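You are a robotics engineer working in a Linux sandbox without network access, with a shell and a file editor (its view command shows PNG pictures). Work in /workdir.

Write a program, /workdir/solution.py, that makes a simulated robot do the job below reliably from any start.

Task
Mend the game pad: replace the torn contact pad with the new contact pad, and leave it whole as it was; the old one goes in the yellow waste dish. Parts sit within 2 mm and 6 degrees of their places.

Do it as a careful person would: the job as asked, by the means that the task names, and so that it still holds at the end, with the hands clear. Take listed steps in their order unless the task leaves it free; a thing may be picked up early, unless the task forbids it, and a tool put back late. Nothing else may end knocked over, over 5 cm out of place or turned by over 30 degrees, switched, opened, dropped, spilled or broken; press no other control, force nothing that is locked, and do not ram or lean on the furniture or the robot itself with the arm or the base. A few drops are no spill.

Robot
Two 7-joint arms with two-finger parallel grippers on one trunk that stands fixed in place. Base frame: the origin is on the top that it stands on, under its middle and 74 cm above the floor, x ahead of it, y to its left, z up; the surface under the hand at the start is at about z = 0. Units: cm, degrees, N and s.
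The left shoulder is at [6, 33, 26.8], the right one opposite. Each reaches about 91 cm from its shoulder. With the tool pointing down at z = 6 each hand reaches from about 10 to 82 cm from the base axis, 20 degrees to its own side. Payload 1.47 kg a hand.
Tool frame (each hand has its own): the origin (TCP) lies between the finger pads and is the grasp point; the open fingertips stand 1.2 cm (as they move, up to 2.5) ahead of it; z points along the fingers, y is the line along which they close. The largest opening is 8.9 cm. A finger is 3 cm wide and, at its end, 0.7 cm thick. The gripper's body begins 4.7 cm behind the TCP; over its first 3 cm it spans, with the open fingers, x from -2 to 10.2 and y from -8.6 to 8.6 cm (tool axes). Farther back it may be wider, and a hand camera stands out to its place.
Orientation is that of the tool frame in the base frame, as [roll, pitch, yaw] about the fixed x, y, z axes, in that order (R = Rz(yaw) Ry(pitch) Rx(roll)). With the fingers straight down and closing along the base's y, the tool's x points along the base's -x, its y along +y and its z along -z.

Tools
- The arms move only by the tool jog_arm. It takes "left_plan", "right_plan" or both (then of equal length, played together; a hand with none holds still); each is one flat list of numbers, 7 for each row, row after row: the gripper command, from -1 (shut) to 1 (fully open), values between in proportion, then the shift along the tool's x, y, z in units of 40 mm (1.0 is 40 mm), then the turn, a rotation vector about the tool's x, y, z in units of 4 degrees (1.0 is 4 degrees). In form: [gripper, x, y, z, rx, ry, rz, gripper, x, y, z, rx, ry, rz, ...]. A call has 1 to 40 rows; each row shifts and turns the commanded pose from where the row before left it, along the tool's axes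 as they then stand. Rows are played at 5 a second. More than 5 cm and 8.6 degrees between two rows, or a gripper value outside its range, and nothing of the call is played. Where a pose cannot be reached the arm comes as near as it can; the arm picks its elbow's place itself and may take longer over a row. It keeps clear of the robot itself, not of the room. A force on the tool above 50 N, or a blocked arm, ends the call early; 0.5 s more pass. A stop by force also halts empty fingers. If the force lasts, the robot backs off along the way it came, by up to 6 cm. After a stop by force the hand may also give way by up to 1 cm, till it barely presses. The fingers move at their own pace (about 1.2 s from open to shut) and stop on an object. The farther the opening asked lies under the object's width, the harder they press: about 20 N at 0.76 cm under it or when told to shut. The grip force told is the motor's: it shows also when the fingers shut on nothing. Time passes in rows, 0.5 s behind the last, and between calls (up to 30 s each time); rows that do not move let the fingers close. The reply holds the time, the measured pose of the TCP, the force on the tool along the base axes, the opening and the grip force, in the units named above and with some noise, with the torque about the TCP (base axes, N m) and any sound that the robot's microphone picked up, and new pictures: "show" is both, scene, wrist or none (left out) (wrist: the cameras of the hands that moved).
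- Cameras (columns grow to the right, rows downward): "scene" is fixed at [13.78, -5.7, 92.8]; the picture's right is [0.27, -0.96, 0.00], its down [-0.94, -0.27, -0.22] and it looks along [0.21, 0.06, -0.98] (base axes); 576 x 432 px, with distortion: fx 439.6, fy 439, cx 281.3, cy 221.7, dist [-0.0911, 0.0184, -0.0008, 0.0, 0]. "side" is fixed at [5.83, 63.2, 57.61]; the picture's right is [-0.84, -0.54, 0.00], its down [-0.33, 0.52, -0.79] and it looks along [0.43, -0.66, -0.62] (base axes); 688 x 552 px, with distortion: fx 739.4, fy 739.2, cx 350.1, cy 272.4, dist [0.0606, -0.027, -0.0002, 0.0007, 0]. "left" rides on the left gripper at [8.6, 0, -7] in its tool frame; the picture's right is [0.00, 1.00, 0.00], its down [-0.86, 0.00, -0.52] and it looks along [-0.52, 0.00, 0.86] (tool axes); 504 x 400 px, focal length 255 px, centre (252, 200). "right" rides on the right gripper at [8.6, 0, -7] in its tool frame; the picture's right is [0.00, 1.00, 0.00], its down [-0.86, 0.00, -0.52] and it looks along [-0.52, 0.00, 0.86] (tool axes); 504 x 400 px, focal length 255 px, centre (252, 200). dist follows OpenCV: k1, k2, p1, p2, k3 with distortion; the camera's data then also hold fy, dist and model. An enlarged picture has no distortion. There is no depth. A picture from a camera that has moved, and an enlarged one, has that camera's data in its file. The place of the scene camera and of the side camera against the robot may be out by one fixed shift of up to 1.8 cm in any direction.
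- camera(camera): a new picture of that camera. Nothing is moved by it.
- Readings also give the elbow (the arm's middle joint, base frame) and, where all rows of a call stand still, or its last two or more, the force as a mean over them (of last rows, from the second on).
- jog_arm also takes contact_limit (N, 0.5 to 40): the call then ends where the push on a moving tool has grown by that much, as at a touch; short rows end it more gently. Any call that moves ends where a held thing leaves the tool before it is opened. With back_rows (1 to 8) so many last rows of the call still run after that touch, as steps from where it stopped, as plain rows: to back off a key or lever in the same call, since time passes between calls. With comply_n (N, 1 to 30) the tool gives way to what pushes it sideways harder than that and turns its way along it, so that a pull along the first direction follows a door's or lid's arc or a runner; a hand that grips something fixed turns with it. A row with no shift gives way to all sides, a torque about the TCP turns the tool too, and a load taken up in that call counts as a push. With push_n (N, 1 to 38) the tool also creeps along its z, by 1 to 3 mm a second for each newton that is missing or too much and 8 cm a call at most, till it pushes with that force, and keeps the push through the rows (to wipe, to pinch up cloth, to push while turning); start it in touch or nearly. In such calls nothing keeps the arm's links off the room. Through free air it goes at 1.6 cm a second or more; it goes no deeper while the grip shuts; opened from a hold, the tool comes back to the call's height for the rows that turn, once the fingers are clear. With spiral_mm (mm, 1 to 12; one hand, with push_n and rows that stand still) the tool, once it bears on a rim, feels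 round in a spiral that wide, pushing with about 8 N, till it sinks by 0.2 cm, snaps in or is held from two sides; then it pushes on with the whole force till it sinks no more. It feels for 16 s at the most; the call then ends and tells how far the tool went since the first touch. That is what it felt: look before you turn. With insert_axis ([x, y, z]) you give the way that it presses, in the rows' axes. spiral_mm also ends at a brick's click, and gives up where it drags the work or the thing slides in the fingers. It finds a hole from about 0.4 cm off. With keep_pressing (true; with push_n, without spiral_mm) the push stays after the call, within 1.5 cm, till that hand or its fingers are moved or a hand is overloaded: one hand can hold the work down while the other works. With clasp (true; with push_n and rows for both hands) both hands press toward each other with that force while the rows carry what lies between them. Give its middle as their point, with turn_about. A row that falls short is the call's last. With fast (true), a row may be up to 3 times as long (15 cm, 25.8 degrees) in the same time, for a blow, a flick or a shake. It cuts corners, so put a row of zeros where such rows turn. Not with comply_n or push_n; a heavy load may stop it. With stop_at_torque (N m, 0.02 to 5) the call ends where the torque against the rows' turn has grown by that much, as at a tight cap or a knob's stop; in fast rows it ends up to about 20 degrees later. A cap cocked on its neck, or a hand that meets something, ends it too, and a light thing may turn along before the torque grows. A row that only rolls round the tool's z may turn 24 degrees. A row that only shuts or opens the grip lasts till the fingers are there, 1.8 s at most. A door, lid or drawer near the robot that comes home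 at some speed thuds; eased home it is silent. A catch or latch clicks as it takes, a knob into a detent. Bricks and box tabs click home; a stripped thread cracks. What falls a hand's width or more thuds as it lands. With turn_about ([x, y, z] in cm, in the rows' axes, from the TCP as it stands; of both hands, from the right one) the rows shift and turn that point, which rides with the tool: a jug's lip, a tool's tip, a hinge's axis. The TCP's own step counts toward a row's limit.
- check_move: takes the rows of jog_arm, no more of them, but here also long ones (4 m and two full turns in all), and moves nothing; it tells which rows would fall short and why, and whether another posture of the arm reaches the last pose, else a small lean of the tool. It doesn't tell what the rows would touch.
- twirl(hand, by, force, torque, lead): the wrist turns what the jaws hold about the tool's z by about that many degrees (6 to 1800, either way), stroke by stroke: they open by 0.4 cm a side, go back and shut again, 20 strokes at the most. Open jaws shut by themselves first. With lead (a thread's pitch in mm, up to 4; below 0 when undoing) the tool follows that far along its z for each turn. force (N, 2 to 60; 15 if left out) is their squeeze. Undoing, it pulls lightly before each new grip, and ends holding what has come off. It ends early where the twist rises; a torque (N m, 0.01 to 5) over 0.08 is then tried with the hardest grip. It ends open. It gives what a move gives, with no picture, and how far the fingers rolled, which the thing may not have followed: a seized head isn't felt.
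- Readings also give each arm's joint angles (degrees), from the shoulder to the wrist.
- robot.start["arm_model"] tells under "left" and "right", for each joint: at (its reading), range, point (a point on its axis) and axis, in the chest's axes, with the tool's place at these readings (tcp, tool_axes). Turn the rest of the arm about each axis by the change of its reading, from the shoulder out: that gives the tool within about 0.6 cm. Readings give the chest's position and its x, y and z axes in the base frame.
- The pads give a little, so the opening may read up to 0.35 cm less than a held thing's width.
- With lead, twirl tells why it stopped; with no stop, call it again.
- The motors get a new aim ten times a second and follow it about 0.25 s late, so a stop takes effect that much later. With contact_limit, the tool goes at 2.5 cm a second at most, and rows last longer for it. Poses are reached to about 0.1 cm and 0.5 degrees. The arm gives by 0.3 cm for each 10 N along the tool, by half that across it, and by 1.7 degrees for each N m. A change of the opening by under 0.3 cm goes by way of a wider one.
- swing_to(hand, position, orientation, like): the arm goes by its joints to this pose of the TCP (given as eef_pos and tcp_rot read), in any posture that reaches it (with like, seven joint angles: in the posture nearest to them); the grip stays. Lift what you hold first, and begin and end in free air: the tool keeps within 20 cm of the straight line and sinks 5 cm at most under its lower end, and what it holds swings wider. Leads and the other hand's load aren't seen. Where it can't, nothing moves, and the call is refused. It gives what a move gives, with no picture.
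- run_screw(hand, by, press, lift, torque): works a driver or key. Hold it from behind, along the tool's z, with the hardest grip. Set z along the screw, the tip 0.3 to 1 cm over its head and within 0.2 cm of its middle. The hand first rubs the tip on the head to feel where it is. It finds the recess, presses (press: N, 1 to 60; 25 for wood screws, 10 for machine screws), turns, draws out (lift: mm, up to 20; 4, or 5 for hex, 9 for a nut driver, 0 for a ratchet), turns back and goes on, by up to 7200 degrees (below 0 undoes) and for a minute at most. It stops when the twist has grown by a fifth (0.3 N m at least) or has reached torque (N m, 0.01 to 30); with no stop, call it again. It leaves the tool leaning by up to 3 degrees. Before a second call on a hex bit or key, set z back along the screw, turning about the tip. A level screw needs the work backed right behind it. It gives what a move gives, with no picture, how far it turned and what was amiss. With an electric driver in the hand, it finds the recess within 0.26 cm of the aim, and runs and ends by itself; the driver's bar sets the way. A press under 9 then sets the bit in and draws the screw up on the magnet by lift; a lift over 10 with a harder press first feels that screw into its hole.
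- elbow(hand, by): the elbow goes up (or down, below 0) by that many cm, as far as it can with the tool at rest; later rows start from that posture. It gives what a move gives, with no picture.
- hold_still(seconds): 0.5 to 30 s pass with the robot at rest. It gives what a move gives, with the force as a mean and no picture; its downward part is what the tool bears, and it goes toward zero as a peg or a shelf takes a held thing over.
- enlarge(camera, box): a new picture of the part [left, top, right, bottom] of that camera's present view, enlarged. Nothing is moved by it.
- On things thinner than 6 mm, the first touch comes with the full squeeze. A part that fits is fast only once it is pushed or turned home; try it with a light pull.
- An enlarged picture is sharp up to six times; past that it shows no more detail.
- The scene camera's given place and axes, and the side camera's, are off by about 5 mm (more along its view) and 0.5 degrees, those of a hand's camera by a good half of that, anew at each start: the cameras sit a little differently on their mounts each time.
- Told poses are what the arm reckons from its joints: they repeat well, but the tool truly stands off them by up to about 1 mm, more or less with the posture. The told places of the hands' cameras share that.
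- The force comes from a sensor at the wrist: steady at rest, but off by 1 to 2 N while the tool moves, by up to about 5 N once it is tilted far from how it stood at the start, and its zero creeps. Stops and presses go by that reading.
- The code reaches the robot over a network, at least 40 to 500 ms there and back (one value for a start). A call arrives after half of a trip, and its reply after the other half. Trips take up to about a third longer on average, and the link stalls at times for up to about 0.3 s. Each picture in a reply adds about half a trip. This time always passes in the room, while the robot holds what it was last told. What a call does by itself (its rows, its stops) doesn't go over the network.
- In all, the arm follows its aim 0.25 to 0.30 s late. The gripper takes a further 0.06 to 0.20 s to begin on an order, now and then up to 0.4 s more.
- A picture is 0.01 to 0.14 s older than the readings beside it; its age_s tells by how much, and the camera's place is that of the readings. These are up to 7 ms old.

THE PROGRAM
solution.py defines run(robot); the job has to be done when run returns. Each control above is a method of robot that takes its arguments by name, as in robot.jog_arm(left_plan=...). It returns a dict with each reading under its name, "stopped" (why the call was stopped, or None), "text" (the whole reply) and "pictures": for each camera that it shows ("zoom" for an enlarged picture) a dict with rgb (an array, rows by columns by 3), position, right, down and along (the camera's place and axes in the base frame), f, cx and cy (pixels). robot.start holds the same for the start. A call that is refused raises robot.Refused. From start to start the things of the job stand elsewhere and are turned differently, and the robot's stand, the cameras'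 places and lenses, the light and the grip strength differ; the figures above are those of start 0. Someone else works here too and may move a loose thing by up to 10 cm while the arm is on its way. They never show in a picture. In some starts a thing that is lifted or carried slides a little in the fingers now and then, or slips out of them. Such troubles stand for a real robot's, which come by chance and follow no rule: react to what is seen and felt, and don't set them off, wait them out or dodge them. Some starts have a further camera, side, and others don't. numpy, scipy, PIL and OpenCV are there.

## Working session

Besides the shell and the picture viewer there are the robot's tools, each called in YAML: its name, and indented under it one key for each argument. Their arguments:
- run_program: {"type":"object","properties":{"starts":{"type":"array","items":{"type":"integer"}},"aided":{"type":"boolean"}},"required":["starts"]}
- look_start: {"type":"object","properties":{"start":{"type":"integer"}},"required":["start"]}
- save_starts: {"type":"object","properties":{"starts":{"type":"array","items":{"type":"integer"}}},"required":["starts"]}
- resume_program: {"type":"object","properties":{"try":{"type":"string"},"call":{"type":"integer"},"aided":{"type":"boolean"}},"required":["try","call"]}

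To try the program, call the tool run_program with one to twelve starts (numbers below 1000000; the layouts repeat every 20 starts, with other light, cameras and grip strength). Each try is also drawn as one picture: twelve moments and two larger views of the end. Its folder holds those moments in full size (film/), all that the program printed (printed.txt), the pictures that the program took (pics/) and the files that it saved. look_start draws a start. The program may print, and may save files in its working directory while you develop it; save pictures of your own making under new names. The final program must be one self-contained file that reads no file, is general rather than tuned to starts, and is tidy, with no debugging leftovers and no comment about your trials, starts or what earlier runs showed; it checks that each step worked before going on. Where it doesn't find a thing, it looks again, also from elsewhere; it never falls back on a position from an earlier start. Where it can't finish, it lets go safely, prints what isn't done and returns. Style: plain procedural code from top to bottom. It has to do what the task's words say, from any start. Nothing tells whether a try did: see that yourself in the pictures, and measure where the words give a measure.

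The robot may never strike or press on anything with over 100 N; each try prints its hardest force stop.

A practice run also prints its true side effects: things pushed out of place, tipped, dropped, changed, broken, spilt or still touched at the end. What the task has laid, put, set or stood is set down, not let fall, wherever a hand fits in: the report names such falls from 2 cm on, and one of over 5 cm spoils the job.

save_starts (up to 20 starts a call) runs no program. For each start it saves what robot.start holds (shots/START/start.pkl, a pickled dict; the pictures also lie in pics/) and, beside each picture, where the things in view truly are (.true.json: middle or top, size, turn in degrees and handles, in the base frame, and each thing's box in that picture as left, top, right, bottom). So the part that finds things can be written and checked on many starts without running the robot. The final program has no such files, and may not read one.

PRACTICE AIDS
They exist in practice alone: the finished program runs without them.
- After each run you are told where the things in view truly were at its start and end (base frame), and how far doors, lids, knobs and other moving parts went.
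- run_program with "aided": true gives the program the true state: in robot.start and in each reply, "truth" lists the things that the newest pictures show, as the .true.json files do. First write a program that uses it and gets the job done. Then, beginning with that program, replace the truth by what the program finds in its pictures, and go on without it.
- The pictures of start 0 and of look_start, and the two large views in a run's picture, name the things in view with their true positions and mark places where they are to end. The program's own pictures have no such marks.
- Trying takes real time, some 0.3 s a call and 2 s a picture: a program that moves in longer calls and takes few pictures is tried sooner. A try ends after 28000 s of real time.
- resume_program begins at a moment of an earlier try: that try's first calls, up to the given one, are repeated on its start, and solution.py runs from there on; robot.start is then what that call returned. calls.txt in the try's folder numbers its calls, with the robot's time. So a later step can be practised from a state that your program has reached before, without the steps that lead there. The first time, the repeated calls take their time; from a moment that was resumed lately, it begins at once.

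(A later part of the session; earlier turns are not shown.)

run_program:
  starts: [0,1,2,3,4,5,6,7,8,9,10,11]
  aided: true

```text
start 0: the program ran to its end; ended at 204 s after 132 calls; force stops 0; side effects: none; picture: runs/013_start0/film.png
truly, at the start (base frame, cm): new contact pad middle [50.4, -9.7, 0.3], turned -86.0 degrees; game pad front shell middle [35.2, 6.0, 2.9], turned -90.0 degrees; shoulder key middle [39.1, 9.8, 3.1], turned -90.0 degrees; shoulder key middle [39.1, 2.2, 3.1], turned -90.0 degrees; game pad rear shell middle [35.2, 6.0, 3.7], turned -90.0 degrees; yellow waste dish top [30.5, -11.3, 0.4], turned 22.0 degrees; waste dish middle [30.5, -11.3, 1.2], turned 22.0 degrees; game pad leaflet middle [63.6, 6.0, 13.3], turned -90.0 degrees; parts mat middle [37.2, 29.5, 0.6], turned -90.0 degrees
truly, at the end (base frame, cm): new contact pad middle [50.4, -9.7, 0.3], turned -86.0 degrees; arrow key rubber middle [37.0, 1.6, 2.5], turned -90.0 degrees; game pad board middle [39.0, 22.8, 1.0], turned -86.0 degrees; game pad front shell middle [35.2, 6.0, 2.9], turned -90.0 degrees; inner frame middle [44.0, 26.1, 0.7], turned -90.0 degrees; rumble motor middle [26.4, 11.5, 0.8], turned -90.0 degrees; rumble motor middle [26.5, 0.4, 0.8], turned -90.0 degrees; shoulder key middle [48.1, 22.1, 1.3], turned -90.0 degrees; shoulder key middle [41.6, -5.5, 0.9], turned -90.0 degrees; pouch cell middle [32.1, 22.0, 0.8], turned -90.0 degrees; game pad rear shell middle [46.7, 5.9, 1.1], turned -90.0 degrees; torn contact pad middle [37.0, 10.4, 2.5], turned -90.0 degrees; yellow waste dish top [30.5, -11.3, 0.4], turned 22.0 degrees; parts mat middle [37.2, 29.5, 0.6], turned -90.0 degrees; game pad leaflet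 middle [63.6, 6.0, 13.3], turned -90.0 degrees; waste dish middle [30.5, -11.3, 1.2], turned 22.0 degrees
.2 stopped in row 11 (left hand):  
   left at ([32.1, 22.0, 0.8], -90.0, 0)
== keyL
   sees ([39.1, 9.8, 3.1], -90.0, 0)
   grip dz=-0.04 t=77.2 p=[41.03, 9.82, 5.15] r=[-179.9, 0.2, -179.9] F=[0.1, 0.5, 0.0] o=2.4 g=18.9  
   CARRY keyL [-0.06 -0.04 -0.08  0.1   0.  ] t=5.2 
   touch dz=-0.04 t=86.3 p=[49.96, 22.11, 3.35] r=[-179.9, -0.1, 180.0] F=[-0.2, -0.4, 0.8] o=2.4 g=19.5 stopped in row 12 (left hand):  
   left at ([48.1, 22.1, 1.3], -90.0, 0)
== keyR
   sees ([39.1, 2.2, 3.1], -90.0, 0)
   grip dz=-0.03 t=99.9 p=[41.04, 2.23, 5.16] r=[-180.0, -0.1, 180.0] F=[0.2, -0.1, 0.1] o=2.4 g=19.3  
   CARRY keyR [-0.04  0.04  0.09  0.    0.  ] t=4.9 
   touch dz=-0.02 t=108.8 p=[43.5, -5.52, 2.97] r=[179.9, 0.4, 180.0] F=[0.1, -0.3, 0.6] o=2.4 g=19.8 stopped in row 12 (left hand):  
   left at ([41.6, -5.5, 0.9], -90.0, 0)
== motL
   sees ([33.8, 11.3, 3.0], -90.0, 0)
   grip dz=0.02 t=121.7 p=[32.88, 11.31, 5.22] r=[179.8, 0.0, 179.9] F=[0.5, 0.6, 0.3] o=1.59 g=14.6  
   CARRY motL [-0.02 -0.02 -0.04 -0.1   0.  ] t=5.0 
   touch dz=-0.03 t=130.3 p=[25.46, 11.53, 2.97] r=[180.0, 0.2, -180.0] F=[0.0, -0.4, 0.3] o=1.59 g=14.0 stopped in row 12 (left hand):  
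   left at ([26.4, 11.5, 0.8], -90.0, 0)
== motR
   sees ([33.8, 0.7, 3.0], -90.0, 0)
   grip dz=-0.06 t=143.7 p=[32.88, 0.71, 5.14] r=[179.9, 0.3, -180.0] F=[0.9, -0.8, 0.0] o=1.59 g=12.5  
   CARRY motR [-0.08  0.05  0.01  0.    0.  ] t=5.2 
   touch dz=-0.05 t=152.7 p=[25.54, 0.38, 2.95] r=[-179.9, -0.1, 180.0] F=[0.2, -0.6, 0.6] o=1.59 g=13.6 stopped in row 12 (left hand):  
   left at ([26.5, 0.4, 0.8], -90.0, 0)
== frame
   sees ([37.0, 6.0, 3.4], -90.0, 0)
   grip dz=-0.05 t=168.5 p=[37.0, 6.0, 5.52] r=[179.8, 0.0, -89.8] F=[-2.8, -0.7, 0.9] o=3.6 g=19.2  
   CARRY frame [-0.01  0.05  0.03  0.1   0.  ] t=5.9 
   touch dz=-0.04 t=178.4 p=[44.01, 26.04, 2.87] r=[-179.9, 0.0, -89.9] F=[0.0, -0.3, 0.5] o=3.6 g=19.1 stopped in row 12 (left hand):  
   left at ([44.0, 26.1, 0.7], -90.0, 0)
== board
   sees ([37.0, 6.0, 3.1], -90.0, 0)
   grip dz=-0.00 t=191.4 p=[36.98, 6.07, 5.1] r=[-179.9, 0.0, -89.9] F=[0.3, -0.3, 0.5] o=3.6 g=16.0  
   over t=195.5 p=[37.81, 25.03, 7.46] r=[179.6, -0.3, -90.1] F=[0.2, -0.6, 0.2] o=2.76 g=0.1 stopped in row 7 (left hand): the held thing left the tool; the comman 
   CARRY board [ 6.79 -1.13  1.94  4.3   8.  ] t=8.8 SLIDE
LOST board 2.76
{'name': 'game pad board', 'centre': [39.0, 22.8, 1.0], 'size': [11.0, 3.6, 0.4], 'yaw': -86.0, 'tilt': 8, 'foot_top_z': [0.0, 2.0]}

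start 1: the program ran to its end; ended at 385 s after 309 calls; force stops 0; side effects: none; picture: runs/013_start1/film.png
truly, at the start (base frame, cm): new contact pad middle [38.7, -6.0, 0.3], turned 156.0 degrees; game pad front shell middle [25.2, 6.0, 2.9], turned -90.0 degrees; shoulder key middle [29.1, 9.8, 3.1], turned -90.0 degrees; shoulder key middle [29.1, 2.2, 3.1], turned -90.0 degrees; game pad rear shell middle [25.2, 6.0, 3.7], turned -90.0 degrees; yellow waste dish top [22.9, -12.7, 0.4], turned -26.0 degrees; game pad leaflet middle [53.6, 6.0, 13.3], turned -90.0 degrees; parts mat middle [27.2, 29.5, 0.6], turned -90.0 degrees; waste dish middle [22.9, -12.7, 1.2], turned -26.0 degrees
truly, at the end (base frame, cm): new contact pad middle [27.0, 10.4, 2.5], turned 180.0 degrees; arrow key rubber middle [27.0, 1.6, 2.5], turned -90.0 degrees; game pad front shell middle [25.2, 6.0, 2.9], turned -90.0 degrees; inner frame middle [27.0, 6.0, 3.4], turned -90.0 degrees; rumble motor middle [23.8, 0.7, 3.0], turned -90.0 degrees; shoulder key middle [29.1, 9.8, 3.1], turned -90.0 degrees; shoulder key middle [32.4, 3.5, 1.7], turned -135.0 degrees; pouch cell middle [27.0, 6.0, 4.0], turned -89.0 degrees; game pad rear shell middle [25.3, 6.0, 4.1], turned -90.0 degrees; torn contact pad middle [22.9, -12.7, 0.7], turned -26.0 degrees; yellow waste dish top [22.9, -12.7, 0.4], turned -26.0 degrees; waste dish middle [22.9, -12.7, 1.2], turned -26.0 degrees; game pad leaflet middle [53.6, 6.0, 13.3], turned -90.0 degrees; parts mat middle [27.2, 29.5, 0.6], turned -90.0 degrees
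row 4 (left hand): h 
   left at ([23.9, 0.7, 3.0], -90.0, 0)
== motL
   sees ([38.8, 31.1, 1.2], -90.0, 0)
   grip dz=0.05 t=288.1 p=[38.01, 31.0, 3.45] r=[-180.0, 0.0, 179.9] F=[0.1, -0.1, 0.4] o=1.6 g=16.4  
   CARRY motL [-0.06  0.02  0.03  0.    0.  ] t=4.5 
   touch dz=0.17 t=295.6 p=[22.98, 11.24, 5.37] r=[-179.9, 0.0, 179.9] F=[0.1, -0.1, 0.2] o=1.6 g=16.4 stopped in row 11 (left hand):  
   push dz=0.03 t=297.3 p=[22.99, 11.26, 5.23] r=[-180.0, 0.0, 179.9] F=[0.2, 0.1, 1.0] o=1.6 g=16.1 stopped in row 5 (left hand): h ['heard: snap']
   left at ([23.8, 11.3, 3.0], -90.0, 0)
== keyR
   sees ([32.6, -13.5, 0.9], -90.0, 0)
   grip dz=-0.02 t=308.9 p=[34.56, -13.47, 2.97] r=[-180.0, 0.0, -179.6] F=[0.2, 0.1, 0.4] o=2.39 g=20.6  
   CARRY keyR [ 0.03  0.   -0.02  0.5   0.  ] t=6.4 
   touch dz=1.31 t=316.7 p=[31.02, 2.2, 6.5] r=[-179.9, 0.1, 179.9] F=[0.1, 0.2, 0.7] o=2.39 g=19.9 stopped in row 4 (left hand): h 
   push dz=1.29 t=318.5 p=[31.01, 2.21, 6.48] r=[180.0, -0.1, 179.8] F=[0.2, 0.3, 0.8] o=2.39 g=19.8 stopped in row 6 (left hand): h 
   left at ([32.4, 3.5, 1.7], -135.0, 108)
== keyL
   sees ([38.2, 22.0, 1.3], -90.0, 0)
   grip dz=-0.05 t=330.9 p=[40.0, 22.01, 3.34] r=[-179.9, 0.3, -179.7] F=[0.2, -0.1, 0.3] o=2.39 g=20.2  
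   CARRY keyL [-0.03 -0.01  0.05  0.4   1.  ] t=3.8 
   touch dz=-0.04 t=338.0 p=[30.96, 9.76, 5.15] r=[179.8, 0.0, 179.9] F=[0.4, 0.2, 0.7] o=2.39 g=20.8 stopped in row 12 (left hand):  
   push dz=-0.05 t=339.5 p=[30.98, 9.77, 5.14] r=[179.9, 0.0, -179.6] F=[0.4, 0.2, 0.7] o=2.39 g=20.2 stopped in row 5 (left hand): h 
   left at ([29.1, 9.8, 3.1], -90.0, 0)
== cell
   sees ([35.0, 17.0, 0.4], -90.0, 0)
   grip dz=-0.01 t=351.9 p=[34.98, 17.05, 2.59] r=[-179.9, 0.2, -90.1] F=[0.2, -0.2, 0.4] o=3.19 g=20.0  
   CARRY cell [ 0.   -0.03  0.05  0.5   0.  ] t=4.1 
   touch dz=0.03 t=359.1 p=[27.08, 6.02, 6.23] r=[-179.9, 0.1, -89.5] F=[0.5, 0.0, -0.1] o=3.19 g=20.1 stopped in row 12 (left hand):  ['heard: snap']
   left at ([27.0, 6.0, 4.0], -89.0, 0)
== rear
   sees ([36.6, 7.0, 1.1], -90.0, 0)
   grip dz=-0.07 t=371.8 p=[38.49, 7.03, 2.79] r=[179.9, -0.1, -90.1] F=[0.1, 0.0, 0.0] o=5.0 g=21.8  
   CARRY rear [-0.02  0.02  0.03  0.7   0.  ] t=3.8 
   touch dz=0.75 t=377.9 p=[27.1, 5.94, 6.21] r=[-179.9, 0.0, -89.8] F=[0.4, -0.2, 0.7] o=5.0 g=22.2 stopped in row 8 (left hand): h 
   push dz=0.41 t=379.7 p=[27.15, 5.93, 5.87] r=[179.6, -0.3, -89.9] F=[0.9, 2.7, 7.0] o=5.0 g=22.1  
   left at ([25.3, 6.0, 4.1], -90.0, 4)
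DONE

start 2: the program ran to its end; ended at 244 s after 161 calls; force stops 0; side effects: gp pad is still touched; picture: runs/013_start2/film.png
truly, at the start (base frame, cm): new contact pad middle [38.5, 0.3, 0.3], turned 86.0 degrees; game pad front shell middle [25.2, 6.0, 2.9], turned -90.0 degrees; shoulder key middle [29.1, 9.8, 3.1], turned -90.0 degrees; shoulder key middle [29.1, 2.2, 3.1], turned -90.0 degrees; game pad rear shell middle [25.2, 6.0, 3.7], turned -90.0 degrees; yellow waste dish top [23.0, -10.9, 0.4], turned -161.0 degrees; game pad leaflet middle [53.6, 6.0, 13.3], turned -90.0 degrees; waste dish middle [23.0, -10.9, 1.2], turned -161.0 degrees; parts mat middle [27.2, 29.5, 0.6], turned -90.0 degrees
truly, at the end (base frame, cm): new contact pad middle [37.2, -2.3, 0.4], turned 86.0 degrees; arrow key rubber middle [27.0, 1.6, 2.5], turned -90.0 degrees; game pad board middle [27.9, 29.5, 1.4], turned -90.0 degrees; game pad front shell middle [25.2, 6.0, 2.9], turned -90.0 degrees; inner frame middle [34.9, 11.1, 0.3], turned -90.0 degrees; rumble motor middle [40.9, -7.4, 0.8], turned -90.0 degrees; rumble motor middle [39.5, -13.4, 0.8], turned -90.0 degrees; shoulder key middle [39.1, 14.5, 0.9], turned -90.0 degrees; shoulder key middle [32.5, -11.5, 0.9], turned -90.0 degrees; pouch cell middle [34.0, -6.5, 0.4], turned -90.0 degrees; game pad rear shell middle [35.1, 28.5, 1.5], turned -90.0 degrees; torn contact pad middle [23.0, -10.8, 0.7], turned -161.0 degrees; yellow waste dish top [23.0, -10.9, 0.4], turned -161.0 degrees; game pad leaflet middle [53.6, 6.0, 13.3], turned -90.0 degrees; waste dish middle [23.0, -10.9, 1.2], turned -161.0 degrees; parts mat middle [27.2, 29.5, 0.6], turned -90.0 degrees
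 hand):  
   left at ([39.1, 14.5, 0.9], -90.0, 0)
== keyR
   sees ([29.1, 2.2, 3.1], -90.0, 0)
   grip dz=-0.03 t=102.6 p=[31.08, 2.2, 5.16] r=[-179.7, -0.2, -180.0] F=[0.1, 0.0, 0.1] o=2.39 g=21.6  
   CARRY keyR [-0.04  0.02 -0.01 -0.2   0.  ] t=5.4 
   touch dz=0.01 t=111.8 p=[34.41, -11.57, 3.0] r=[-180.0, 0.0, -179.9] F=[0.1, 0.0, 0.4] o=2.39 g=22.2 stopped in row 12 (left hand):  
   left at ([32.5, -11.5, 0.9], -90.0, 0)
== motL
   sees ([23.8, 11.3, 3.0], -90.0, 0)
   grip dz=-0.02 t=126.7 p=[22.91, 11.28, 5.18] r=[-179.8, 0.2, -179.9] F=[-0.8, 0.7, 3.1] o=1.61 g=23.3  
   CARRY motL [-0.08  0.03  0.07  0.    1.  ] t=6.0 
   touch dz=0.00 t=136.4 p=[39.99, -7.49, 3.0] r=[179.8, 0.0, -179.9] F=[0.2, -0.3, 0.4] o=1.61 g=23.6 stopped in row 12 (left hand):  
   left at ([40.9, -7.4, 0.8], -90.0, 0)
== motR
   sees ([23.8, 0.7, 3.0], -90.0, 0)
   grip dz=-0.01 t=149.3 p=[22.88, 0.67, 5.19] r=[179.9, 0.0, -179.9] F=[0.1, -0.5, 0.2] o=1.61 g=23.1  
   CARRY motR [-0.06  0.02  0.09  0.5   0.  ] t=6.8 
   touch dz=0.03 t=159.8 p=[38.56, -13.48, 3.03] r=[180.0, 0.0, 179.6] F=[0.0, -0.3, 0.3] o=1.61 g=22.8 stopped in row 12 (left hand):  
   left at ([39.5, -13.4, 0.8], -90.0, 0)
== frame
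   sees ([27.0, 6.0, 3.4], -90.0, 0)
   grip dz=0.03 t=174.3 p=[27.04, 5.96, 5.6] r=[179.9, 0.1, -90.1] F=[2.0, 0.6, 0.2] o=3.6 g=27.3  
   CARRY frame [-0.03  0.    0.07 -0.1   0.  ] t=6.0 
   touch dz=0.05 t=184.1 p=[34.98, 11.04, 2.56] r=[-179.9, 0.0, -90.0] F=[0.2, -0.3, 0.5] o=3.6 g=27.5 stopped in row 12 (left hand):  
   left at ([34.9, 11.1, 0.3], -90.0, 0)
== board
   sees ([26.9, 6.0, 3.1], -90.0, 0)
   grip dz=0.01 t=195.8 p=[27.06, 5.93, 5.11] r=[-179.9, 0.0, -90.0] F=[0.8, -0.1, 1.7] o=3.6 g=21.8  
   CARRY board [ 0.09  0.01 -0.04  0.1   0.  ] t=6.8 
   touch dz=0.02 t=206.3 p=[27.92, 29.41, 3.42] r=[-179.8, 0.2, -90.0] F=[-0.3, -0.2, 0.9] o=3.6 g=22.3 stopped in row 12 (left hand):  
   left at ([27.9, 29.5, 1.4], -90.0, 0)
== torn
   sees ([27.0, 10.4, 2.5], -90.0, 0)
   grip dz=0.12 t=219.0 p=[27.01, 10.38, 5.04] r=[-179.8, 0.0, -90.0] F=[-0.1, -0.3, 0.0] o=2.79 g=23.8  
   CARRY torn [ 0.04  0.03 -0.06  0.1   0.  ] t=6.7 
   touch dz=0.20 t=229.2 p=[22.99, -10.87, 3.27] r=[179.9, 0.1, -161.1] F=[0.0, -0.1, 0.4] o=2.79 g=24.0 stopped in row 11 (left hand):  
   left at ([23.0, -10.8, 0.7], -161.0, 0)
== new
   sees ([37.0, -2.3, 0.3], 86.0, 0)
   grip dz=0.65 t=244.2 p=[38.49, 0.25, 3.22] r=[179.9, 0.1, -93.9] F=[-1.1, -0.9, 2.6] o=2.05 g=0.0  
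MISSED new

start 3: the program ran to its end; ended at 372 s after 309 calls; force stops 0; side effects: none; picture: runs/013_start3/film.png
truly, at the start (base frame, cm): new contact pad middle [16.3, -5.3, 0.3], turned -12.0 degrees; game pad front shell middle [35.1, 11.0, 2.9], turned -90.0 degrees; shoulder key middle [39.1, 14.8, 3.1], turned -90.0 degrees; shoulder key middle [39.1, 7.2, 3.1], turned -90.0 degrees; game pad rear shell middle [35.1, 11.0, 3.7], turned -90.0 degrees; yellow waste dish top [31.4, -6.4, 0.4], turned -170.0 degrees; waste dish middle [31.4, -6.4, 1.2], turned -170.0 degrees; parts mat middle [37.2, 34.5, 0.6], turned -90.0 degrees; game pad leaflet middle [63.6, 11.0, 13.3], turned -90.0 degrees
truly, at the end (base frame, cm): new contact pad middle [37.0, 15.4, 2.5], turned 0.0 degrees; arrow key rubber middle [37.0, 6.6, 2.5], turned -90.0 degrees; game pad front shell middle [35.1, 11.0, 2.9], turned -90.0 degrees; inner frame middle [37.0, 11.0, 3.4], turned -90.0 degrees; rumble motor middle [33.8, 5.7, 3.0], turned -90.0 degrees; shoulder key middle [45.9, 15.7, 0.9], turned -89.0 degrees; shoulder key middle [39.1, 7.2, 3.1], turned -90.0 degrees; game pad rear shell middle [35.2, 11.0, 3.8], turned -90.0 degrees; torn contact pad middle [31.4, -6.4, 0.7], turned -170.0 degrees; yellow waste dish top [31.4, -6.4, 0.4], turned -170.0 degrees; waste dish middle [31.4, -6.4, 1.2], turned -170.0 degrees; game pad leaflet middle [63.6, 11.0, 13.3], turned -90.0 degrees; parts mat middle [37.2, 34.5, 0.6], turned -90.0 degrees
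 r=[-180.0, 0.0, 179.9] F=[0.2, -0.5, 0.1] o=1.6 g=22.1 stopped in row 12 (left hand):  ['heard: snap']
   left at ([33.8, 5.7, 3.0], -90.0, 0)
== motL
   sees ([26.4, 16.5, 0.8], -90.0, 0)
   grip dz=0.01 t=279.8 p=[25.53, 16.5, 3.01] r=[-179.7, 0.0, 179.7] F=[0.1, -0.6, -0.8] o=1.6 g=18.7  
   CARRY motL [-0.01 -0.03  0.    0.6   0.  ] t=3.5 
   touch dz=0.03 t=286.5 p=[32.99, 16.37, 5.23] r=[-179.6, 0.1, -179.9] F=[3.0, 0.1, -2.5] o=1.6 g=19.6 stopped in row 12 (left hand):  ['heard: snap']
   left at ([33.8, 16.3, 3.0], -90.0, 0)
== keyR
   sees ([41.7, -0.5, 0.9], -91.0, 0)
   grip dz=0.00 t=299.3 p=[43.46, -0.53, 2.99] r=[-179.8, -0.2, 179.7] F=[0.1, -0.1, -0.7] o=2.39 g=27.5  
   CARRY keyR [ 0.01  0.07 -0.03  0.6   1.  ] t=3.6 
   touch dz=0.03 t=305.9 p=[40.96, 7.22, 5.22] r=[179.9, 0.1, -179.9] F=[-0.5, 1.1, -0.6] o=2.39 g=27.4 stopped in row 12 (left hand):  ['heard: snap']
   left at ([39.1, 7.2, 3.1], -90.0, 0)
== keyL
   sees ([48.2, 27.0, 1.3], -91.0, 0)
   grip dz=-0.01 t=317.6 p=[49.99, 27.01, 3.38] r=[180.0, 0.1, 179.9] F=[0.0, -0.1, -0.5] o=2.39 g=26.9  
   CARRY keyL [ 0.04 -0.06 -0.05  0.8   0.  ] t=4.0 
   touch dz=0.34 t=324.4 p=[41.05, 14.8, 5.53] r=[179.7, -0.2, -179.9] F=[-0.3, 0.1, 0.3] o=2.39 g=27.5 stopped in row 11 (left hand):  
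   push dz=0.34 t=325.9 p=[41.06, 14.79, 5.53] r=[179.8, -0.3, -179.9] F=[-0.5, 0.0, 0.6] o=2.39 g=27.1 stopped in row 5 (left hand): h 
   left at ([39.6, 14.8, 3.5], -91.0, 13)
== cell
   sees ([32.1, 27.0, 0.8], -90.0, 0)
   grip dz=0.01 t=338.7 p=[31.99, 26.99, 3.01] r=[179.9, 0.1, -90.1] F=[-0.5, -0.2, -0.9] o=3.2 g=27.1  
   CARRY cell [ 0.08  0.01  0.04 -0.1   0.  ] t=3.8 
   touch dz=-0.00 t=345.6 p=[37.0, 11.04, 6.2] r=[-179.9, 0.1, -90.0] F=[-0.1, -0.4, -0.7] o=3.2 g=27.9 stopped in row 12 (left hand):  
   push dz=-0.00 t=347.2 p=[36.99, 11.05, 6.2] r=[-179.9, 0.1, -90.0] F=[-0.5, -0.1, 0.1] o=3.2 g=27.6 stopped in row 5 (left hand): h 
   left at ([37.0, 11.0, 4.0], -90.0, 0)
== rear
   sees ([46.7, 11.0, 1.1], -90.0, 0)
   grip dz=-0.06 t=358.4 p=[48.51, 11.02, 2.8] r=[-180.0, 0.4, -90.0] F=[-0.1, -0.3, -0.9] o=5.0 g=23.7  
   CARRY rear [-0.03  0.03  0.08 -0.3   0.  ] t=4.6 
   touch dz=0.12 t=365.8 p=[37.04, 10.98, 5.58] r=[-180.0, 0.0, -89.6] F=[-0.6, 0.4, -0.4] o=5.0 g=24.2 stopped in row 11 (left hand):  
   push dz=0.09 t=367.5 p=[37.04, 10.98, 5.55] r=[-180.0, 0.2, -89.6] F=[-0.9, 0.3, 0.5] o=5.0 g=23.9 stopped in row 5 (left hand): h 
   left at ([35.2, 11.0, 3.8], -90.0, 0)
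DONE

start 4: the program ran to its end; ended at 415 s after 311 calls; force stops 0; side effects: none; picture: runs/013_start4/film.png
truly, at the start (base frame, cm): new contact pad middle [38.5, -4.4, 0.3], turned -9.0 degrees; game pad front shell middle [25.1, 11.0, 2.9], turned -90.0 degrees; shoulder key middle [29.1, 14.8, 3.1], turned -90.0 degrees; shoulder key middle [29.1, 7.2, 3.1], turned -90.0 degrees; game pad rear shell middle [25.1, 11.0, 3.7], turned -90.0 degrees; yellow waste dish top [23.0, -6.1, 0.4], turned -2.0 degrees; game pad leaflet middle [53.6, 11.0, 13.3], turned -90.0 degrees; parts mat middle [27.2, 34.5, 0.6], turned -90.0 degrees; waste dish middle [23.0, -6.1, 1.2], turned -2.0 degrees
truly, at the end (base frame, cm): new contact pad middle [27.0, 15.4, 2.5], turned 0.0 degrees; arrow key rubber middle [27.0, 6.6, 2.5], turned -90.0 degrees; game pad front shell middle [25.1, 11.0, 2.9], turned -90.0 degrees; shoulder key middle [29.4, 14.8, 3.1], turned -90.0 degrees; shoulder key middle [29.1, 7.2, 3.1], turned -90.0 degrees; pouch cell middle [27.0, 11.0, 4.1], turned -90.0 degrees; game pad rear shell middle [25.1, 11.0, 3.7], turned -90.0 degrees; torn contact pad middle [23.1, -6.1, 0.7], turned -2.0 degrees; yellow waste dish top [23.0, -6.1, 0.4], turned -2.0 degrees; waste dish middle [23.0, -6.1, 1.2], turned -2.0 degrees; game pad leaflet middle [53.6, 11.0, 13.3], turned -90.0 degrees; parts mat middle [27.2, 34.5, 0.6], turned -90.0 degrees
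5.65, 5.17] r=[180.0, 0.0, -179.7] F=[-0.6, -0.1, 1.1] o=1.6 g=21.9 stopped in row 5 (left hand): h 
   left at ([23.8, 5.7, 3.0], -90.0, 0)
== motL
   sees ([38.9, 36.0, 1.2], -90.0, 0)
   grip dz=-0.06 t=315.7 p=[38.01, 35.97, 3.34] r=[-179.9, 0.2, 180.0] F=[-0.4, 0.1, -0.1] o=1.6 g=23.9  
   CARRY motL [-0.04  0.01  0.11  0.    0.  ] t=4.8 
   touch dz=0.00 t=323.7 p=[22.94, 16.25, 5.2] r=[180.0, 0.1, 180.0] F=[-0.2, 0.0, -0.7] o=1.6 g=23.8 stopped in row 12 (left hand):  
   push dz=-0.02 t=325.4 p=[22.96, 16.24, 5.18] r=[-179.8, 0.0, 179.9] F=[-0.5, -0.2, 0.5] o=1.6 g=23.1 stopped in row 5 (left hand): h 
   left at ([23.9, 16.3, 3.0], -90.0, 0)
== keyR
   sees ([15.1, 11.0, 0.9], -90.0, 0)
   grip dz=0.03 t=337.7 p=[17.03, 10.98, 3.02] r=[-179.9, 0.0, -179.6] F=[-0.3, -0.6, -0.2] o=2.41 g=21.9  
   CARRY keyR [ 0.03  0.06 -0.04  0.6   1.  ] t=5.2 
   touch dz=0.03 t=346.2 p=[31.14, 7.1, 5.22] r=[179.9, -0.2, 179.8] F=[0.3, -2.9, -0.8] o=2.41 g=21.9 stopped in row 12 (left hand):  ['heard: snap']
   left at ([29.1, 7.2, 3.1], -90.0, 0)
== keyL
   sees ([38.1, 27.0, 1.3], -90.0, 0)
   grip dz=-0.02 t=358.1 p=[39.97, 26.96, 3.37] r=[-179.6, 0.0, 179.8] F=[-0.3, -0.5, -0.4] o=2.41 g=21.0  
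   CARRY keyL [-0.04  0.01  0.   -0.5   0.  ] t=4.1 
   touch dz=-0.02 t=365.6 p=[30.97, 14.76, 5.17] r=[179.9, 0.0, -179.7] F=[0.0, -0.1, 0.3] o=2.41 g=21.6 stopped in row 12 (left hand):  
   push dz=-0.03 t=367.2 p=[30.95, 14.78, 5.16] r=[179.9, 0.0, -179.7] F=[-0.5, -0.6, 0.6] o=2.41 g=22.1 stopped in row 5 (left hand): h 
   left at ([29.4, 14.8, 3.1], -90.0, 18)
== cell
   sees ([35.0, 21.0, 0.4], -90.0, 0)
   grip dz=-0.01 t=380.7 p=[34.96, 21.0, 2.59] r=[180.0, -0.1, -89.6] F=[0.0, -0.4, -0.2] o=3.2 g=21.5  
   CARRY cell [-0.02 -0.09  0.    0.6   0.  ] t=4.2 
   touch dz=0.03 t=388.2 p=[27.11, 10.98, 6.23] r=[180.0, 0.0, -90.1] F=[-0.5, 0.2, 0.2] o=3.2 g=21.1 stopped in row 12 (left hand):  
   push dz=0.03 t=389.9 p=[27.11, 10.98, 6.23] r=[179.9, 0.0, -90.1] F=[-0.8, -0.1, 1.3] o=3.2 g=21.6 stopped in row 6 (left hand): h 
   left at ([27.0, 11.0, 4.1], -90.0, 0)
== rear
   sees ([36.6, 11.0, 1.1], -90.0, 0)
   grip dz=0.03 t=401.9 p=[38.51, 10.93, 2.89] r=[179.9, -0.1, -90.0] F=[-0.6, -0.4, -0.3] o=5.0 g=23.5  
   CARRY rear [-0.03  0.05 -0.03  0.    0.  ] t=4.9 
   touch dz=0.01 t=410.1 p=[27.01, 10.92, 5.47] r=[179.9, 0.0, -90.0] F=[-1.3, -1.3, -1.7] o=5.0 g=23.1 stopped in row 12 (left hand):  ['heard: snap']
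   left at ([25.1, 11.0, 3.7], -90.0, 0)
DONE

start 5: the program ran to its end; ended at 248 s after 196 calls; force stops 0; side effects: gp frame is still touched; picture: runs/013_start5/film.png
truly, at the start (base frame, cm): new contact pad middle [34.4, -3.0, 0.3], turned 31.0 degrees; game pad front shell middle [25.1, 11.0, 2.9], turned -90.0 degrees; shoulder key middle [29.1, 14.8, 3.1], turned -90.0 degrees; shoulder key middle [29.1, 7.2, 3.1], turned -90.0 degrees; game pad rear shell middle [25.1, 11.0, 3.7], turned -90.0 degrees; yellow waste dish top [27.8, -13.9, 0.4], turned 139.0 degrees; game pad leaflet middle [53.6, 11.0, 13.3], turned -90.0 degrees; waste dish middle [27.8, -13.9, 1.2], turned 139.0 degrees; parts mat middle [27.2, 34.5, 0.6], turned -90.0 degrees
truly, at the end (base frame, cm): new contact pad middle [26.9, 15.4, 2.5], turned 0.0 degrees; arrow key rubber middle [27.0, 6.6, 2.5], turned -90.0 degrees; game pad front shell middle [25.1, 11.0, 2.9], turned -90.0 degrees; inner frame middle [32.3, 33.5, 0.7], turned -89.0 degrees; rumble motor middle [38.9, 36.0, 1.2], turned -90.0 degrees; shoulder key middle [38.1, 27.0, 1.3], turned -90.0 degrees; shoulder key middle [18.3, -2.0, 0.9], turned -89.0 degrees; pouch cell middle [26.1, -0.8, 0.4], turned -90.0 degrees; game pad rear shell middle [36.7, 11.0, 1.1], turned -90.0 degrees; torn contact pad middle [27.8, -13.9, 0.7], turned -41.0 degrees; yellow waste dish top [27.8, -13.9, 0.4], turned 139.0 degrees; parts mat middle [27.2, 34.5, 0.6], turned -90.0 degrees; game pad leaflet middle [53.6, 11.0, 13.3], turned -90.0 degrees
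17.46, -8.5, 3.0] r=[179.8, -0.1, 180.0] F=[0.0, -0.1, 0.6] o=1.61 g=14.5 stopped in row 12 (left hand):  
   left at ([18.5, -8.4, 0.8], -90.0, 0)
== frame
   sees ([27.0, 11.0, 3.4], -90.0, 0)
   grip dz=0.02 t=144.9 p=[27.04, 10.97, 5.59] r=[180.0, -0.3, -90.1] F=[0.0, -0.2, 0.4] o=3.59 g=20.8  
   CARRY frame [0.04 0.06 0.04 0.   1.  ] t=4.7 
   touch dz=0.04 t=152.6 p=[34.04, 31.01, 2.95] r=[179.8, 0.2, -90.1] F=[-0.2, -0.1, 0.6] o=3.59 g=21.1 stopped in row 11 (left hand):  
   left at ([34.0, 31.0, 0.7], -90.0, 0)
== board
   sees ([27.0, 11.0, 3.1], -90.0, 0)
   grip dz=-0.00 t=163.7 p=[27.03, 11.0, 5.1] r=[180.0, -0.4, -90.1] F=[0.1, -0.2, 0.1] o=3.59 g=20.4  
   CARRY board [-0.03  0.01 -0.05  0.    1.  ] t=4.6 
   touch dz=0.02 t=171.5 p=[27.97, 34.48, 3.42] r=[179.8, -0.4, -90.1] F=[-0.1, -0.2, 0.1] o=3.59 g=21.3 stopped in row 12 (left hand):  
   left at ([27.9, 34.4, 1.4], -90.0, 0)
== torn
   sees ([27.0, 15.4, 2.5], -90.0, 0)
   grip dz=0.11 t=182.3 p=[27.09, 15.4, 5.03] r=[-179.9, 0.0, -90.1] F=[-0.4, 0.3, 3.1] o=2.81 g=20.4  
   CARRY torn [-0.01 -0.08 -0.06 -0.3   0.  ] t=5.3 
   touch dz=0.16 t=190.6 p=[27.79, -13.94, 3.23] r=[180.0, 0.1, -40.8] F=[0.0, -0.4, 0.1] o=2.81 g=20.3 stopped in row 11 (left hand):  
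   left at ([27.8, -13.9, 0.7], -41.0, 0)
== new
   sees ([34.4, -3.0, 0.3], 31.0, 0)
   grip dz=-0.02 t=202.9 p=[34.34, -3.01, 2.55] r=[-179.8, -0.3, -59.2] F=[-0.1, -0.1, 0.0] o=2.81 g=20.6  
   CARRY new [-0.01  0.02  0.03 -0.4   0.  ] t=5.2 
   touch dz=0.07 t=211.1 p=[26.97, 15.37, 4.99] r=[179.9, 0.0, -90.3] F=[-0.3, 0.0, 0.2] o=2.81 g=20.0 stopped in row 11 (left hand):  
   push dz=0.06 t=212.5 p=[26.96, 15.37, 4.98] r=[179.9, -0.1, -90.2] F=[-0.5, 0.1, 0.4] o=2.81 g=20.3 stopped in row 4 (left hand): h 
   left at ([26.9, 15.4, 2.5], 0.0, 0)
== board
   sees ([27.9, 34.4, 1.4], -90.0, 0)
   grip dz=-0.04 t=224.4 p=[27.87, 34.53, 3.36] r=[-179.9, -0.2, -89.8] F=[0.3, -0.1, 0.1] o=3.59 g=20.3  
   CARRY board [-0.08 -0.03  0.    0.5   0.  ] t=6.7 
   touch dz=-0.02 t=234.3 p=[27.02, 10.99, 5.08] r=[179.7, -0.2, -90.3] F=[-0.4, -0.1, 0.4] o=3.59 g=20.4 stopped in row 12 (left hand):  
   push dz=-0.03 t=235.9 p=[27.01, 10.99, 5.07] r=[179.7, -0.2, -90.3] F=[-0.4, -0.2, 0.5] o=3.59 g=20.9 stopped in row 5 (left hand): h 
   left at ([26.9, 11.0, 3.1], -90.0, 0)
== frame
   sees ([34.0, 31.0, 0.7], -90.0, 0)
   grip dz=0.50 t=248.2 p=[34.03, 30.97, 3.41] r=[-180.0, -0.3, -90.2] F=[-0.1, -1.7, 3.4] o=2.76 g=1.0  
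MISSED frame

start 6: the program ran to its end; ended at 164 s after 119 calls; force stops 0; side effects: none; picture: runs/013_start6/film.png
truly, at the start (base frame, cm): new contact pad middle [45.7, -14.5, 0.3], turned -103.0 degrees; game pad front shell middle [35.2, 6.0, 2.9], turned -90.0 degrees; shoulder key middle [39.1, 9.8, 3.1], turned -90.0 degrees; shoulder key middle [39.1, 2.2, 3.1], turned -90.0 degrees; game pad rear shell middle [35.2, 6.0, 3.7], turned -90.0 degrees; yellow waste dish top [34.8, -13.6, 0.4], turned 83.0 degrees; waste dish middle [34.8, -13.6, 1.2], turned 83.0 degrees; parts mat middle [37.2, 29.5, 0.6], turned -90.0 degrees; game pad leaflet middle [63.6, 6.0, 13.3], turned -90.0 degrees
truly, at the end (base frame, cm): new contact pad middle [45.7, -14.5, 0.3], turned -103.0 degrees; arrow key rubber middle [37.0, 1.6, 2.5], turned -90.0 degrees; game pad board middle [37.0, 6.0, 3.1], turned -90.0 degrees; game pad front shell middle [35.2, 6.0, 2.9], turned -90.0 degrees; inner frame middle [44.1, 26.1, 0.7], turned -90.0 degrees; rumble motor middle [26.5, 11.5, 0.8], turned -89.0 degrees; rumble motor middle [26.5, 0.4, 0.8], turned -90.0 degrees; shoulder key middle [48.2, 22.1, 1.3], turned -90.0 degrees; shoulder key middle [41.6, -5.5, 0.9], turned -90.0 degrees; pouch cell middle [32.1, 22.1, 0.8], turned -90.0 degrees; game pad rear shell middle [46.8, 5.9, 1.1], turned -90.0 degrees; yellow waste dish top [34.8, -13.6, 0.4], turned 83.0 degrees; parts mat middle [37.2, 29.5, 0.6], turned -90.0 degrees; game pad leaflet middle [63.6, 6.0, 13.3], turned -90.0 degrees; waste dish middle [34.8, -13.6, 1.2], turned 83.0 degrees
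opped in row 12 (left hand):  
   left at ([46.8, 5.9, 1.1], -90.0, 0)
== cell
   sees ([37.0, 6.0, 4.0], -90.0, 0)
   grip dz=0.04 t=48.6 p=[36.9, 5.98, 6.24] r=[-179.8, 0.0, -89.9] F=[-2.3, -0.1, 2.9] o=3.21 g=24.2  
   CARRY cell [-0.09  0.07  0.01  0.5   0.  ] t=5.8 
   touch dz=0.10 t=57.8 p=[31.99, 22.0, 3.1] r=[179.9, -0.1, -90.3] F=[-0.6, 0.1, 1.2] o=3.21 g=24.1 stopped in row 12 (left hand):  
   left at ([32.1, 22.1, 0.8], -90.0, 0)
== keyL
   sees ([39.1, 9.8, 3.1], -90.0, 0)
   grip dz=0.02 t=71.8 p=[41.0, 9.87, 5.21] r=[179.9, -0.1, -179.8] F=[0.0, 0.0, 0.0] o=2.4 g=21.7  ['heard: pop']
   CARRY keyL [-0.04 -0.04 -0.04  0.1   0.  ] t=5.6 
   touch dz=0.03 t=80.8 p=[50.04, 22.03, 3.42] r=[-180.0, 0.0, -179.8] F=[-0.1, -0.1, 0.2] o=2.4 g=21.8 stopped in row 12 (left hand):  
   left at ([48.2, 22.1, 1.3], -90.0, 0)
== keyR
   sees ([39.1, 2.2, 3.1], -90.0, 0)
   grip dz=-0.05 t=94.1 p=[41.01, 2.24, 5.14] r=[-179.6, 0.1, -179.7] F=[1.6, 2.1, 0.1] o=2.4 g=21.8  
   CARRY keyR [ 0.01 -0.02  0.    0.    1.  ] t=5.4 
   touch dz=-0.06 t=103.0 p=[43.51, -5.5, 2.93] r=[179.7, -0.1, -179.7] F=[0.0, 0.1, 0.4] o=2.4 g=21.7 stopped in row 12 (left hand):  
   left at ([41.6, -5.5, 0.9], -90.0, 0)
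== motL
   sees ([33.8, 11.3, 3.0], -90.0, 0)
   grip dz=0.04 t=116.0 p=[32.83, 11.34, 5.24] r=[-180.0, -0.1, 179.9] F=[-1.3, 1.9, 1.3] o=1.59 g=23.1  
   CARRY motL [-0.08  0.08 -0.01  0.5   0.  ] t=4.4 
   touch dz=0.01 t=123.8 p=[25.48, 11.48, 3.01] r=[-179.9, 0.0, -179.6] F=[0.4, 0.2, -0.1] o=1.59 g=23.1 stopped in row 12 (left hand):  
   left at ([26.5, 11.5, 0.8], -89.0, 0)
== motR
   sees ([33.8, 0.7, 3.0], -90.0, 0)
   grip dz=-0.04 t=134.7 p=[32.83, 0.73, 5.16] r=[180.0, 0.0, 180.0] F=[0.4, 0.0, -0.1] o=1.59 g=23.1  
   CARRY motR [-0.01 -0.04  0.06  0.    0.  ] t=4.4 
   touch dz=-0.04 t=142.6 p=[25.5, 0.47, 2.96] r=[180.0, 0.0, 180.0] F=[0.4, 0.1, -0.1] o=1.59 g=23.5 stopped in row 12 (left hand):  
   left at ([26.5, 0.4, 0.8], -90.0, 0)
== frame
   sees ([37.0, 6.0, 3.4], -90.0, 0)
   grip dz=-0.04 t=155.2 p=[36.93, 5.98, 5.53] r=[179.8, 0.1, -90.0] F=[-2.0, -0.3, 0.0] o=3.59 g=20.4  
   low t=161.3 p=[43.99, 25.94, 4.38] r=[-180.0, -0.1, -90.1] F=[0.1, -0.1, -0.3] o=3.05 g=0.1 stopped in row 4 (left hand): the held thing left the tool; the comman 
   CARRY frame [-0.15 -0.03  1.55  0.1   0.  ] t=6.1 SLIDE
LOST frame 3.05
{'name': 'inner frame', 'centre': [44.1, 26.1, 0.7], 'size': [10.8, 3.6, 0.7], 'yaw': -90.0, 'tilt': 0, 'foot_top_z': [0.4, 1.1]}

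start 7: the program ran to its end; ended at 382 s after 314 calls; force stops 0; side effects: none; picture: runs/013_start7/film.png
truly, at the start (base frame, cm): new contact pad middle [44.5, -16.1, 0.3], turned 135.0 degrees; game pad front shell middle [30.2, 1.0, 2.9], turned -90.0 degrees; shoulder key middle [34.1, 4.8, 3.1], turned -90.0 degrees; shoulder key middle [34.2, -2.8, 3.1], turned -90.0 degrees; game pad rear shell middle [30.2, 1.0, 3.7], turned -90.0 degrees; yellow waste dish top [26.7, -15.8, 0.4], turned -149.0 degrees; waste dish middle [26.7, -15.8, 1.2], turned -149.0 degrees; game pad leaflet middle [58.6, 1.0, 13.3], turned -90.0 degrees; parts mat middle [32.2, 24.5, 0.6], turned -90.0 degrees
truly, at the end (base frame, cm): new contact pad middle [32.0, 5.4, 2.5], turned -180.0 degrees; arrow key rubber middle [32.0, -3.4, 2.5], turned -90.0 degrees; game pad front shell middle [30.2, 1.0, 2.9], turned -90.0 degrees; inner frame middle [32.0, 1.0, 3.4], turned -90.0 degrees; rumble motor middle [28.8, 6.3, 3.0], turned -90.0 degrees; rumble motor middle [28.9, -4.3, 3.0], turned -90.0 degrees; shoulder key middle [34.1, 4.8, 3.1], turned -91.0 degrees; shoulder key middle [34.2, -2.8, 3.1], turned -90.0 degrees; game pad rear shell middle [30.3, 1.0, 4.1], turned -90.0 degrees; torn contact pad middle [26.9, -15.8, 0.7], turned -149.0 degrees; yellow waste dish top [26.7, -15.8, 0.4], turned -149.0 degrees; waste dish middle [26.7, -15.8, 1.2], turned -149.0 degrees; game pad leaflet middle [58.6, 1.0, 13.3], turned -90.0 degrees; parts mat middle [32.2, 24.5, 0.6], turned -90.0 degrees
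.5, 2.97] r=[179.8, -0.2, 179.9] F=[0.4, -0.2, 0.4] o=1.6 g=17.6  
   CARRY motR [-0.03 -0.06  0.06  0.    0.  ] t=3.6 
   touch dz=0.00 t=271.6 p=[27.96, -4.25, 5.2] r=[-180.0, -0.1, 179.9] F=[0.6, 0.1, 0.4] o=1.6 g=18.0 stopped in row 12 (left hand):  ['heard: snap']
   left at ([28.9, -4.3, 3.0], -90.0, 0)
== motL
   sees ([21.4, 6.4, 0.8], -90.0, 0)
   grip dz=-0.01 t=281.9 p=[20.59, 6.45, 2.99] r=[-179.7, -0.1, 179.8] F=[0.2, -0.3, 0.1] o=1.6 g=18.6  
   CARRY motL [ 0.    0.02 -0.01  0.    1.  ] t=6.1 
   touch dz=0.01 t=291.1 p=[28.02, 6.34, 5.21] r=[180.0, 0.1, 179.8] F=[3.0, 0.7, -1.4] o=1.6 g=18.6 stopped in row 12 (left hand):  ['heard: snap']
   left at ([28.8, 6.3, 3.0], -90.0, 0)
== keyR
   sees ([36.6, -10.5, 0.9], -90.0, 0)
   grip dz=-0.07 t=304.7 p=[38.5, -10.5, 2.92] r=[-179.6, 0.0, 179.9] F=[0.5, 0.0, 0.2] o=2.4 g=27.5  
   CARRY keyR [ 0.03 -0.04  0.   -0.5   0.  ] t=4.6 
   touch dz=0.30 t=312.0 p=[35.96, -2.77, 5.49] r=[-179.6, -0.1, -179.6] F=[0.3, 0.0, 0.6] o=2.4 g=27.1 stopped in row 10 (left hand):  
   push dz=-0.10 t=313.8 p=[36.06, -2.75, 5.09] r=[-179.7, -0.1, -179.6] F=[1.3, 2.3, 4.8] o=2.4 g=27.5  ['heard: snap']
   left at ([34.2, -2.8, 3.1], -90.0, 0)
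== keyL
   sees ([43.2, 17.1, 1.3], -90.0, 0)
   grip dz=0.02 t=327.9 p=[45.06, 16.96, 3.41] r=[-179.9, 0.3, 179.8] F=[-0.7, 0.5, 3.1] o=2.4 g=27.0  
   CARRY keyL [ 0.03 -0.03 -0.03  0.    0.  ] t=3.8 
   touch dz=0.03 t=334.8 p=[36.02, 4.83, 5.22] r=[-179.9, 0.4, 179.8] F=[0.4, 0.2, 0.5] o=2.4 g=27.3 stopped in row 12 (left hand):  ['heard: snap']
   left at ([34.1, 4.8, 3.1], -91.0, 0)
== cell
   sees ([27.0, 17.0, 0.8], -90.0, 0)
   grip dz=0.02 t=348.7 p=[27.04, 17.03, 3.02] r=[-179.6, -0.3, -89.7] F=[-0.6, 0.2, 3.3] o=3.2 g=27.2  
   CARRY cell [0.02 0.05 0.01 0.4  1.  ] t=4.8 
   touch dz=0.02 t=356.6 p=[31.97, 0.99, 6.22] r=[179.8, 0.1, -90.1] F=[-0.8, 0.3, -0.1] o=3.2 g=27.5 stopped in row 12 (left hand):  ['heard: snap']
   left at ([32.0, 1.0, 4.0], -90.0, 0)
== rear
   sees ([41.7, 0.9, 1.1], -90.0, 0)
   grip dz=-0.04 t=367.7 p=[43.57, 1.05, 2.82] r=[-179.9, 0.0, -90.2] F=[0.1, 0.1, 0.0] o=4.99 g=25.1  
   CARRY rear [-0.02  0.01  0.   -0.2   0.  ] t=5.5 
   touch dz=0.73 t=375.3 p=[32.04, 1.01, 6.19] r=[179.8, 0.1, -90.1] F=[0.2, 0.0, 0.3] o=4.99 g=24.2 stopped in row 7 (left hand): h 
   push dz=0.44 t=377.5 p=[32.08, 1.04, 5.9] r=[179.2, -0.2, -90.0] F=[0.0, 0.5, 1.0] o=4.99 g=24.5 stopped in row 6 (left hand): h 
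   left at ([30.3, 1.0, 4.1], -90.0, 4)
DONE

start 8: the program ran to its end; ended at 429 s after 309 calls; force stops 0; side effects: none; picture: runs/013_start8/film.png
truly, at the start (base frame, cm): new contact pad middle [34.5, -4.9, 0.3], turned 127.0 degrees; game pad front shell middle [30.1, 11.0, 2.9], turned -90.0 degrees; shoulder key middle [34.1, 14.8, 3.1], turned -90.0 degrees; shoulder key middle [34.1, 7.2, 3.1], turned -90.0 degrees; game pad rear shell middle [30.1, 11.0, 3.7], turned -90.0 degrees; yellow waste dish top [26.7, -18.0, 0.4], turned -90.0 degrees; game pad leaflet middle [58.6, 11.0, 13.3], turned -90.0 degrees; parts mat middle [32.2, 34.5, 0.6], turned -90.0 degrees; waste dish middle [26.7, -18.0, 1.2], turned -90.0 degrees
truly, at the end (base frame, cm): new contact pad middle [32.0, 15.5, 2.5], turned 90.0 degrees; arrow key rubber middle [32.0, 6.6, 2.5], turned -90.0 degrees; game pad front shell middle [30.1, 11.0, 2.9], turned -90.0 degrees; inner frame middle [32.0, 11.0, 3.4], turned -92.0 degrees; rumble motor middle [28.9, 16.3, 3.1], turned -90.0 degrees; rumble motor middle [28.8, 5.7, 3.0], turned -91.0 degrees; shoulder key middle [39.2, 13.1, 0.9], turned -79.0 degrees; shoulder key middle [38.5, 8.1, 0.9], turned -78.0 degrees; pouch cell middle [32.0, 11.0, 4.0], turned -90.0 degrees; game pad rear shell middle [30.1, 11.0, 3.8], turned -90.0 degrees; torn contact pad middle [26.7, -18.0, 0.7], turned -90.0 degrees; yellow waste dish top [26.7, -18.0, 0.4], turned -90.0 degrees; game pad leaflet middle [58.6, 11.0, 13.3], turned -90.0 degrees; parts mat middle [32.2, 34.5, 0.6], turned -90.0 degrees; waste dish middle [26.7, -18.0, 1.2], turned -90.0 degrees
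RY motR [-0.03  0.06  0.05  0.    0.  ] t=4.4 
   touch dz=0.01 t=309.2 p=[27.87, 5.76, 5.21] r=[-180.0, 0.0, 179.9] F=[-0.5, 0.5, -0.3] o=1.61 g=22.5 stopped in row 12 (left hand):  ['heard: snap']
   left at ([28.8, 5.7, 3.0], -90.0, 0)
== motL
   sees ([21.5, 5.9, 0.8], -90.0, 0)
   grip dz=-0.09 t=321.3 p=[20.53, 6.02, 2.91] r=[180.0, 0.1, 179.8] F=[-0.1, 0.1, 0.0] o=1.61 g=19.4  
   CARRY motL [0.01 0.01 0.02 0.1  0.  ] t=5.6 
   touch dz=-0.09 t=330.3 p=[27.86, 16.33, 5.11] r=[-180.0, 0.0, 179.7] F=[0.6, 1.1, -1.5] o=1.61 g=19.5 stopped in row 11 (left hand):  ['heard: snap']
   left at ([28.8, 16.3, 3.0], -90.0, 0)
== keyR
   sees ([39.6, 0.0, 0.9], -90.0, 0)
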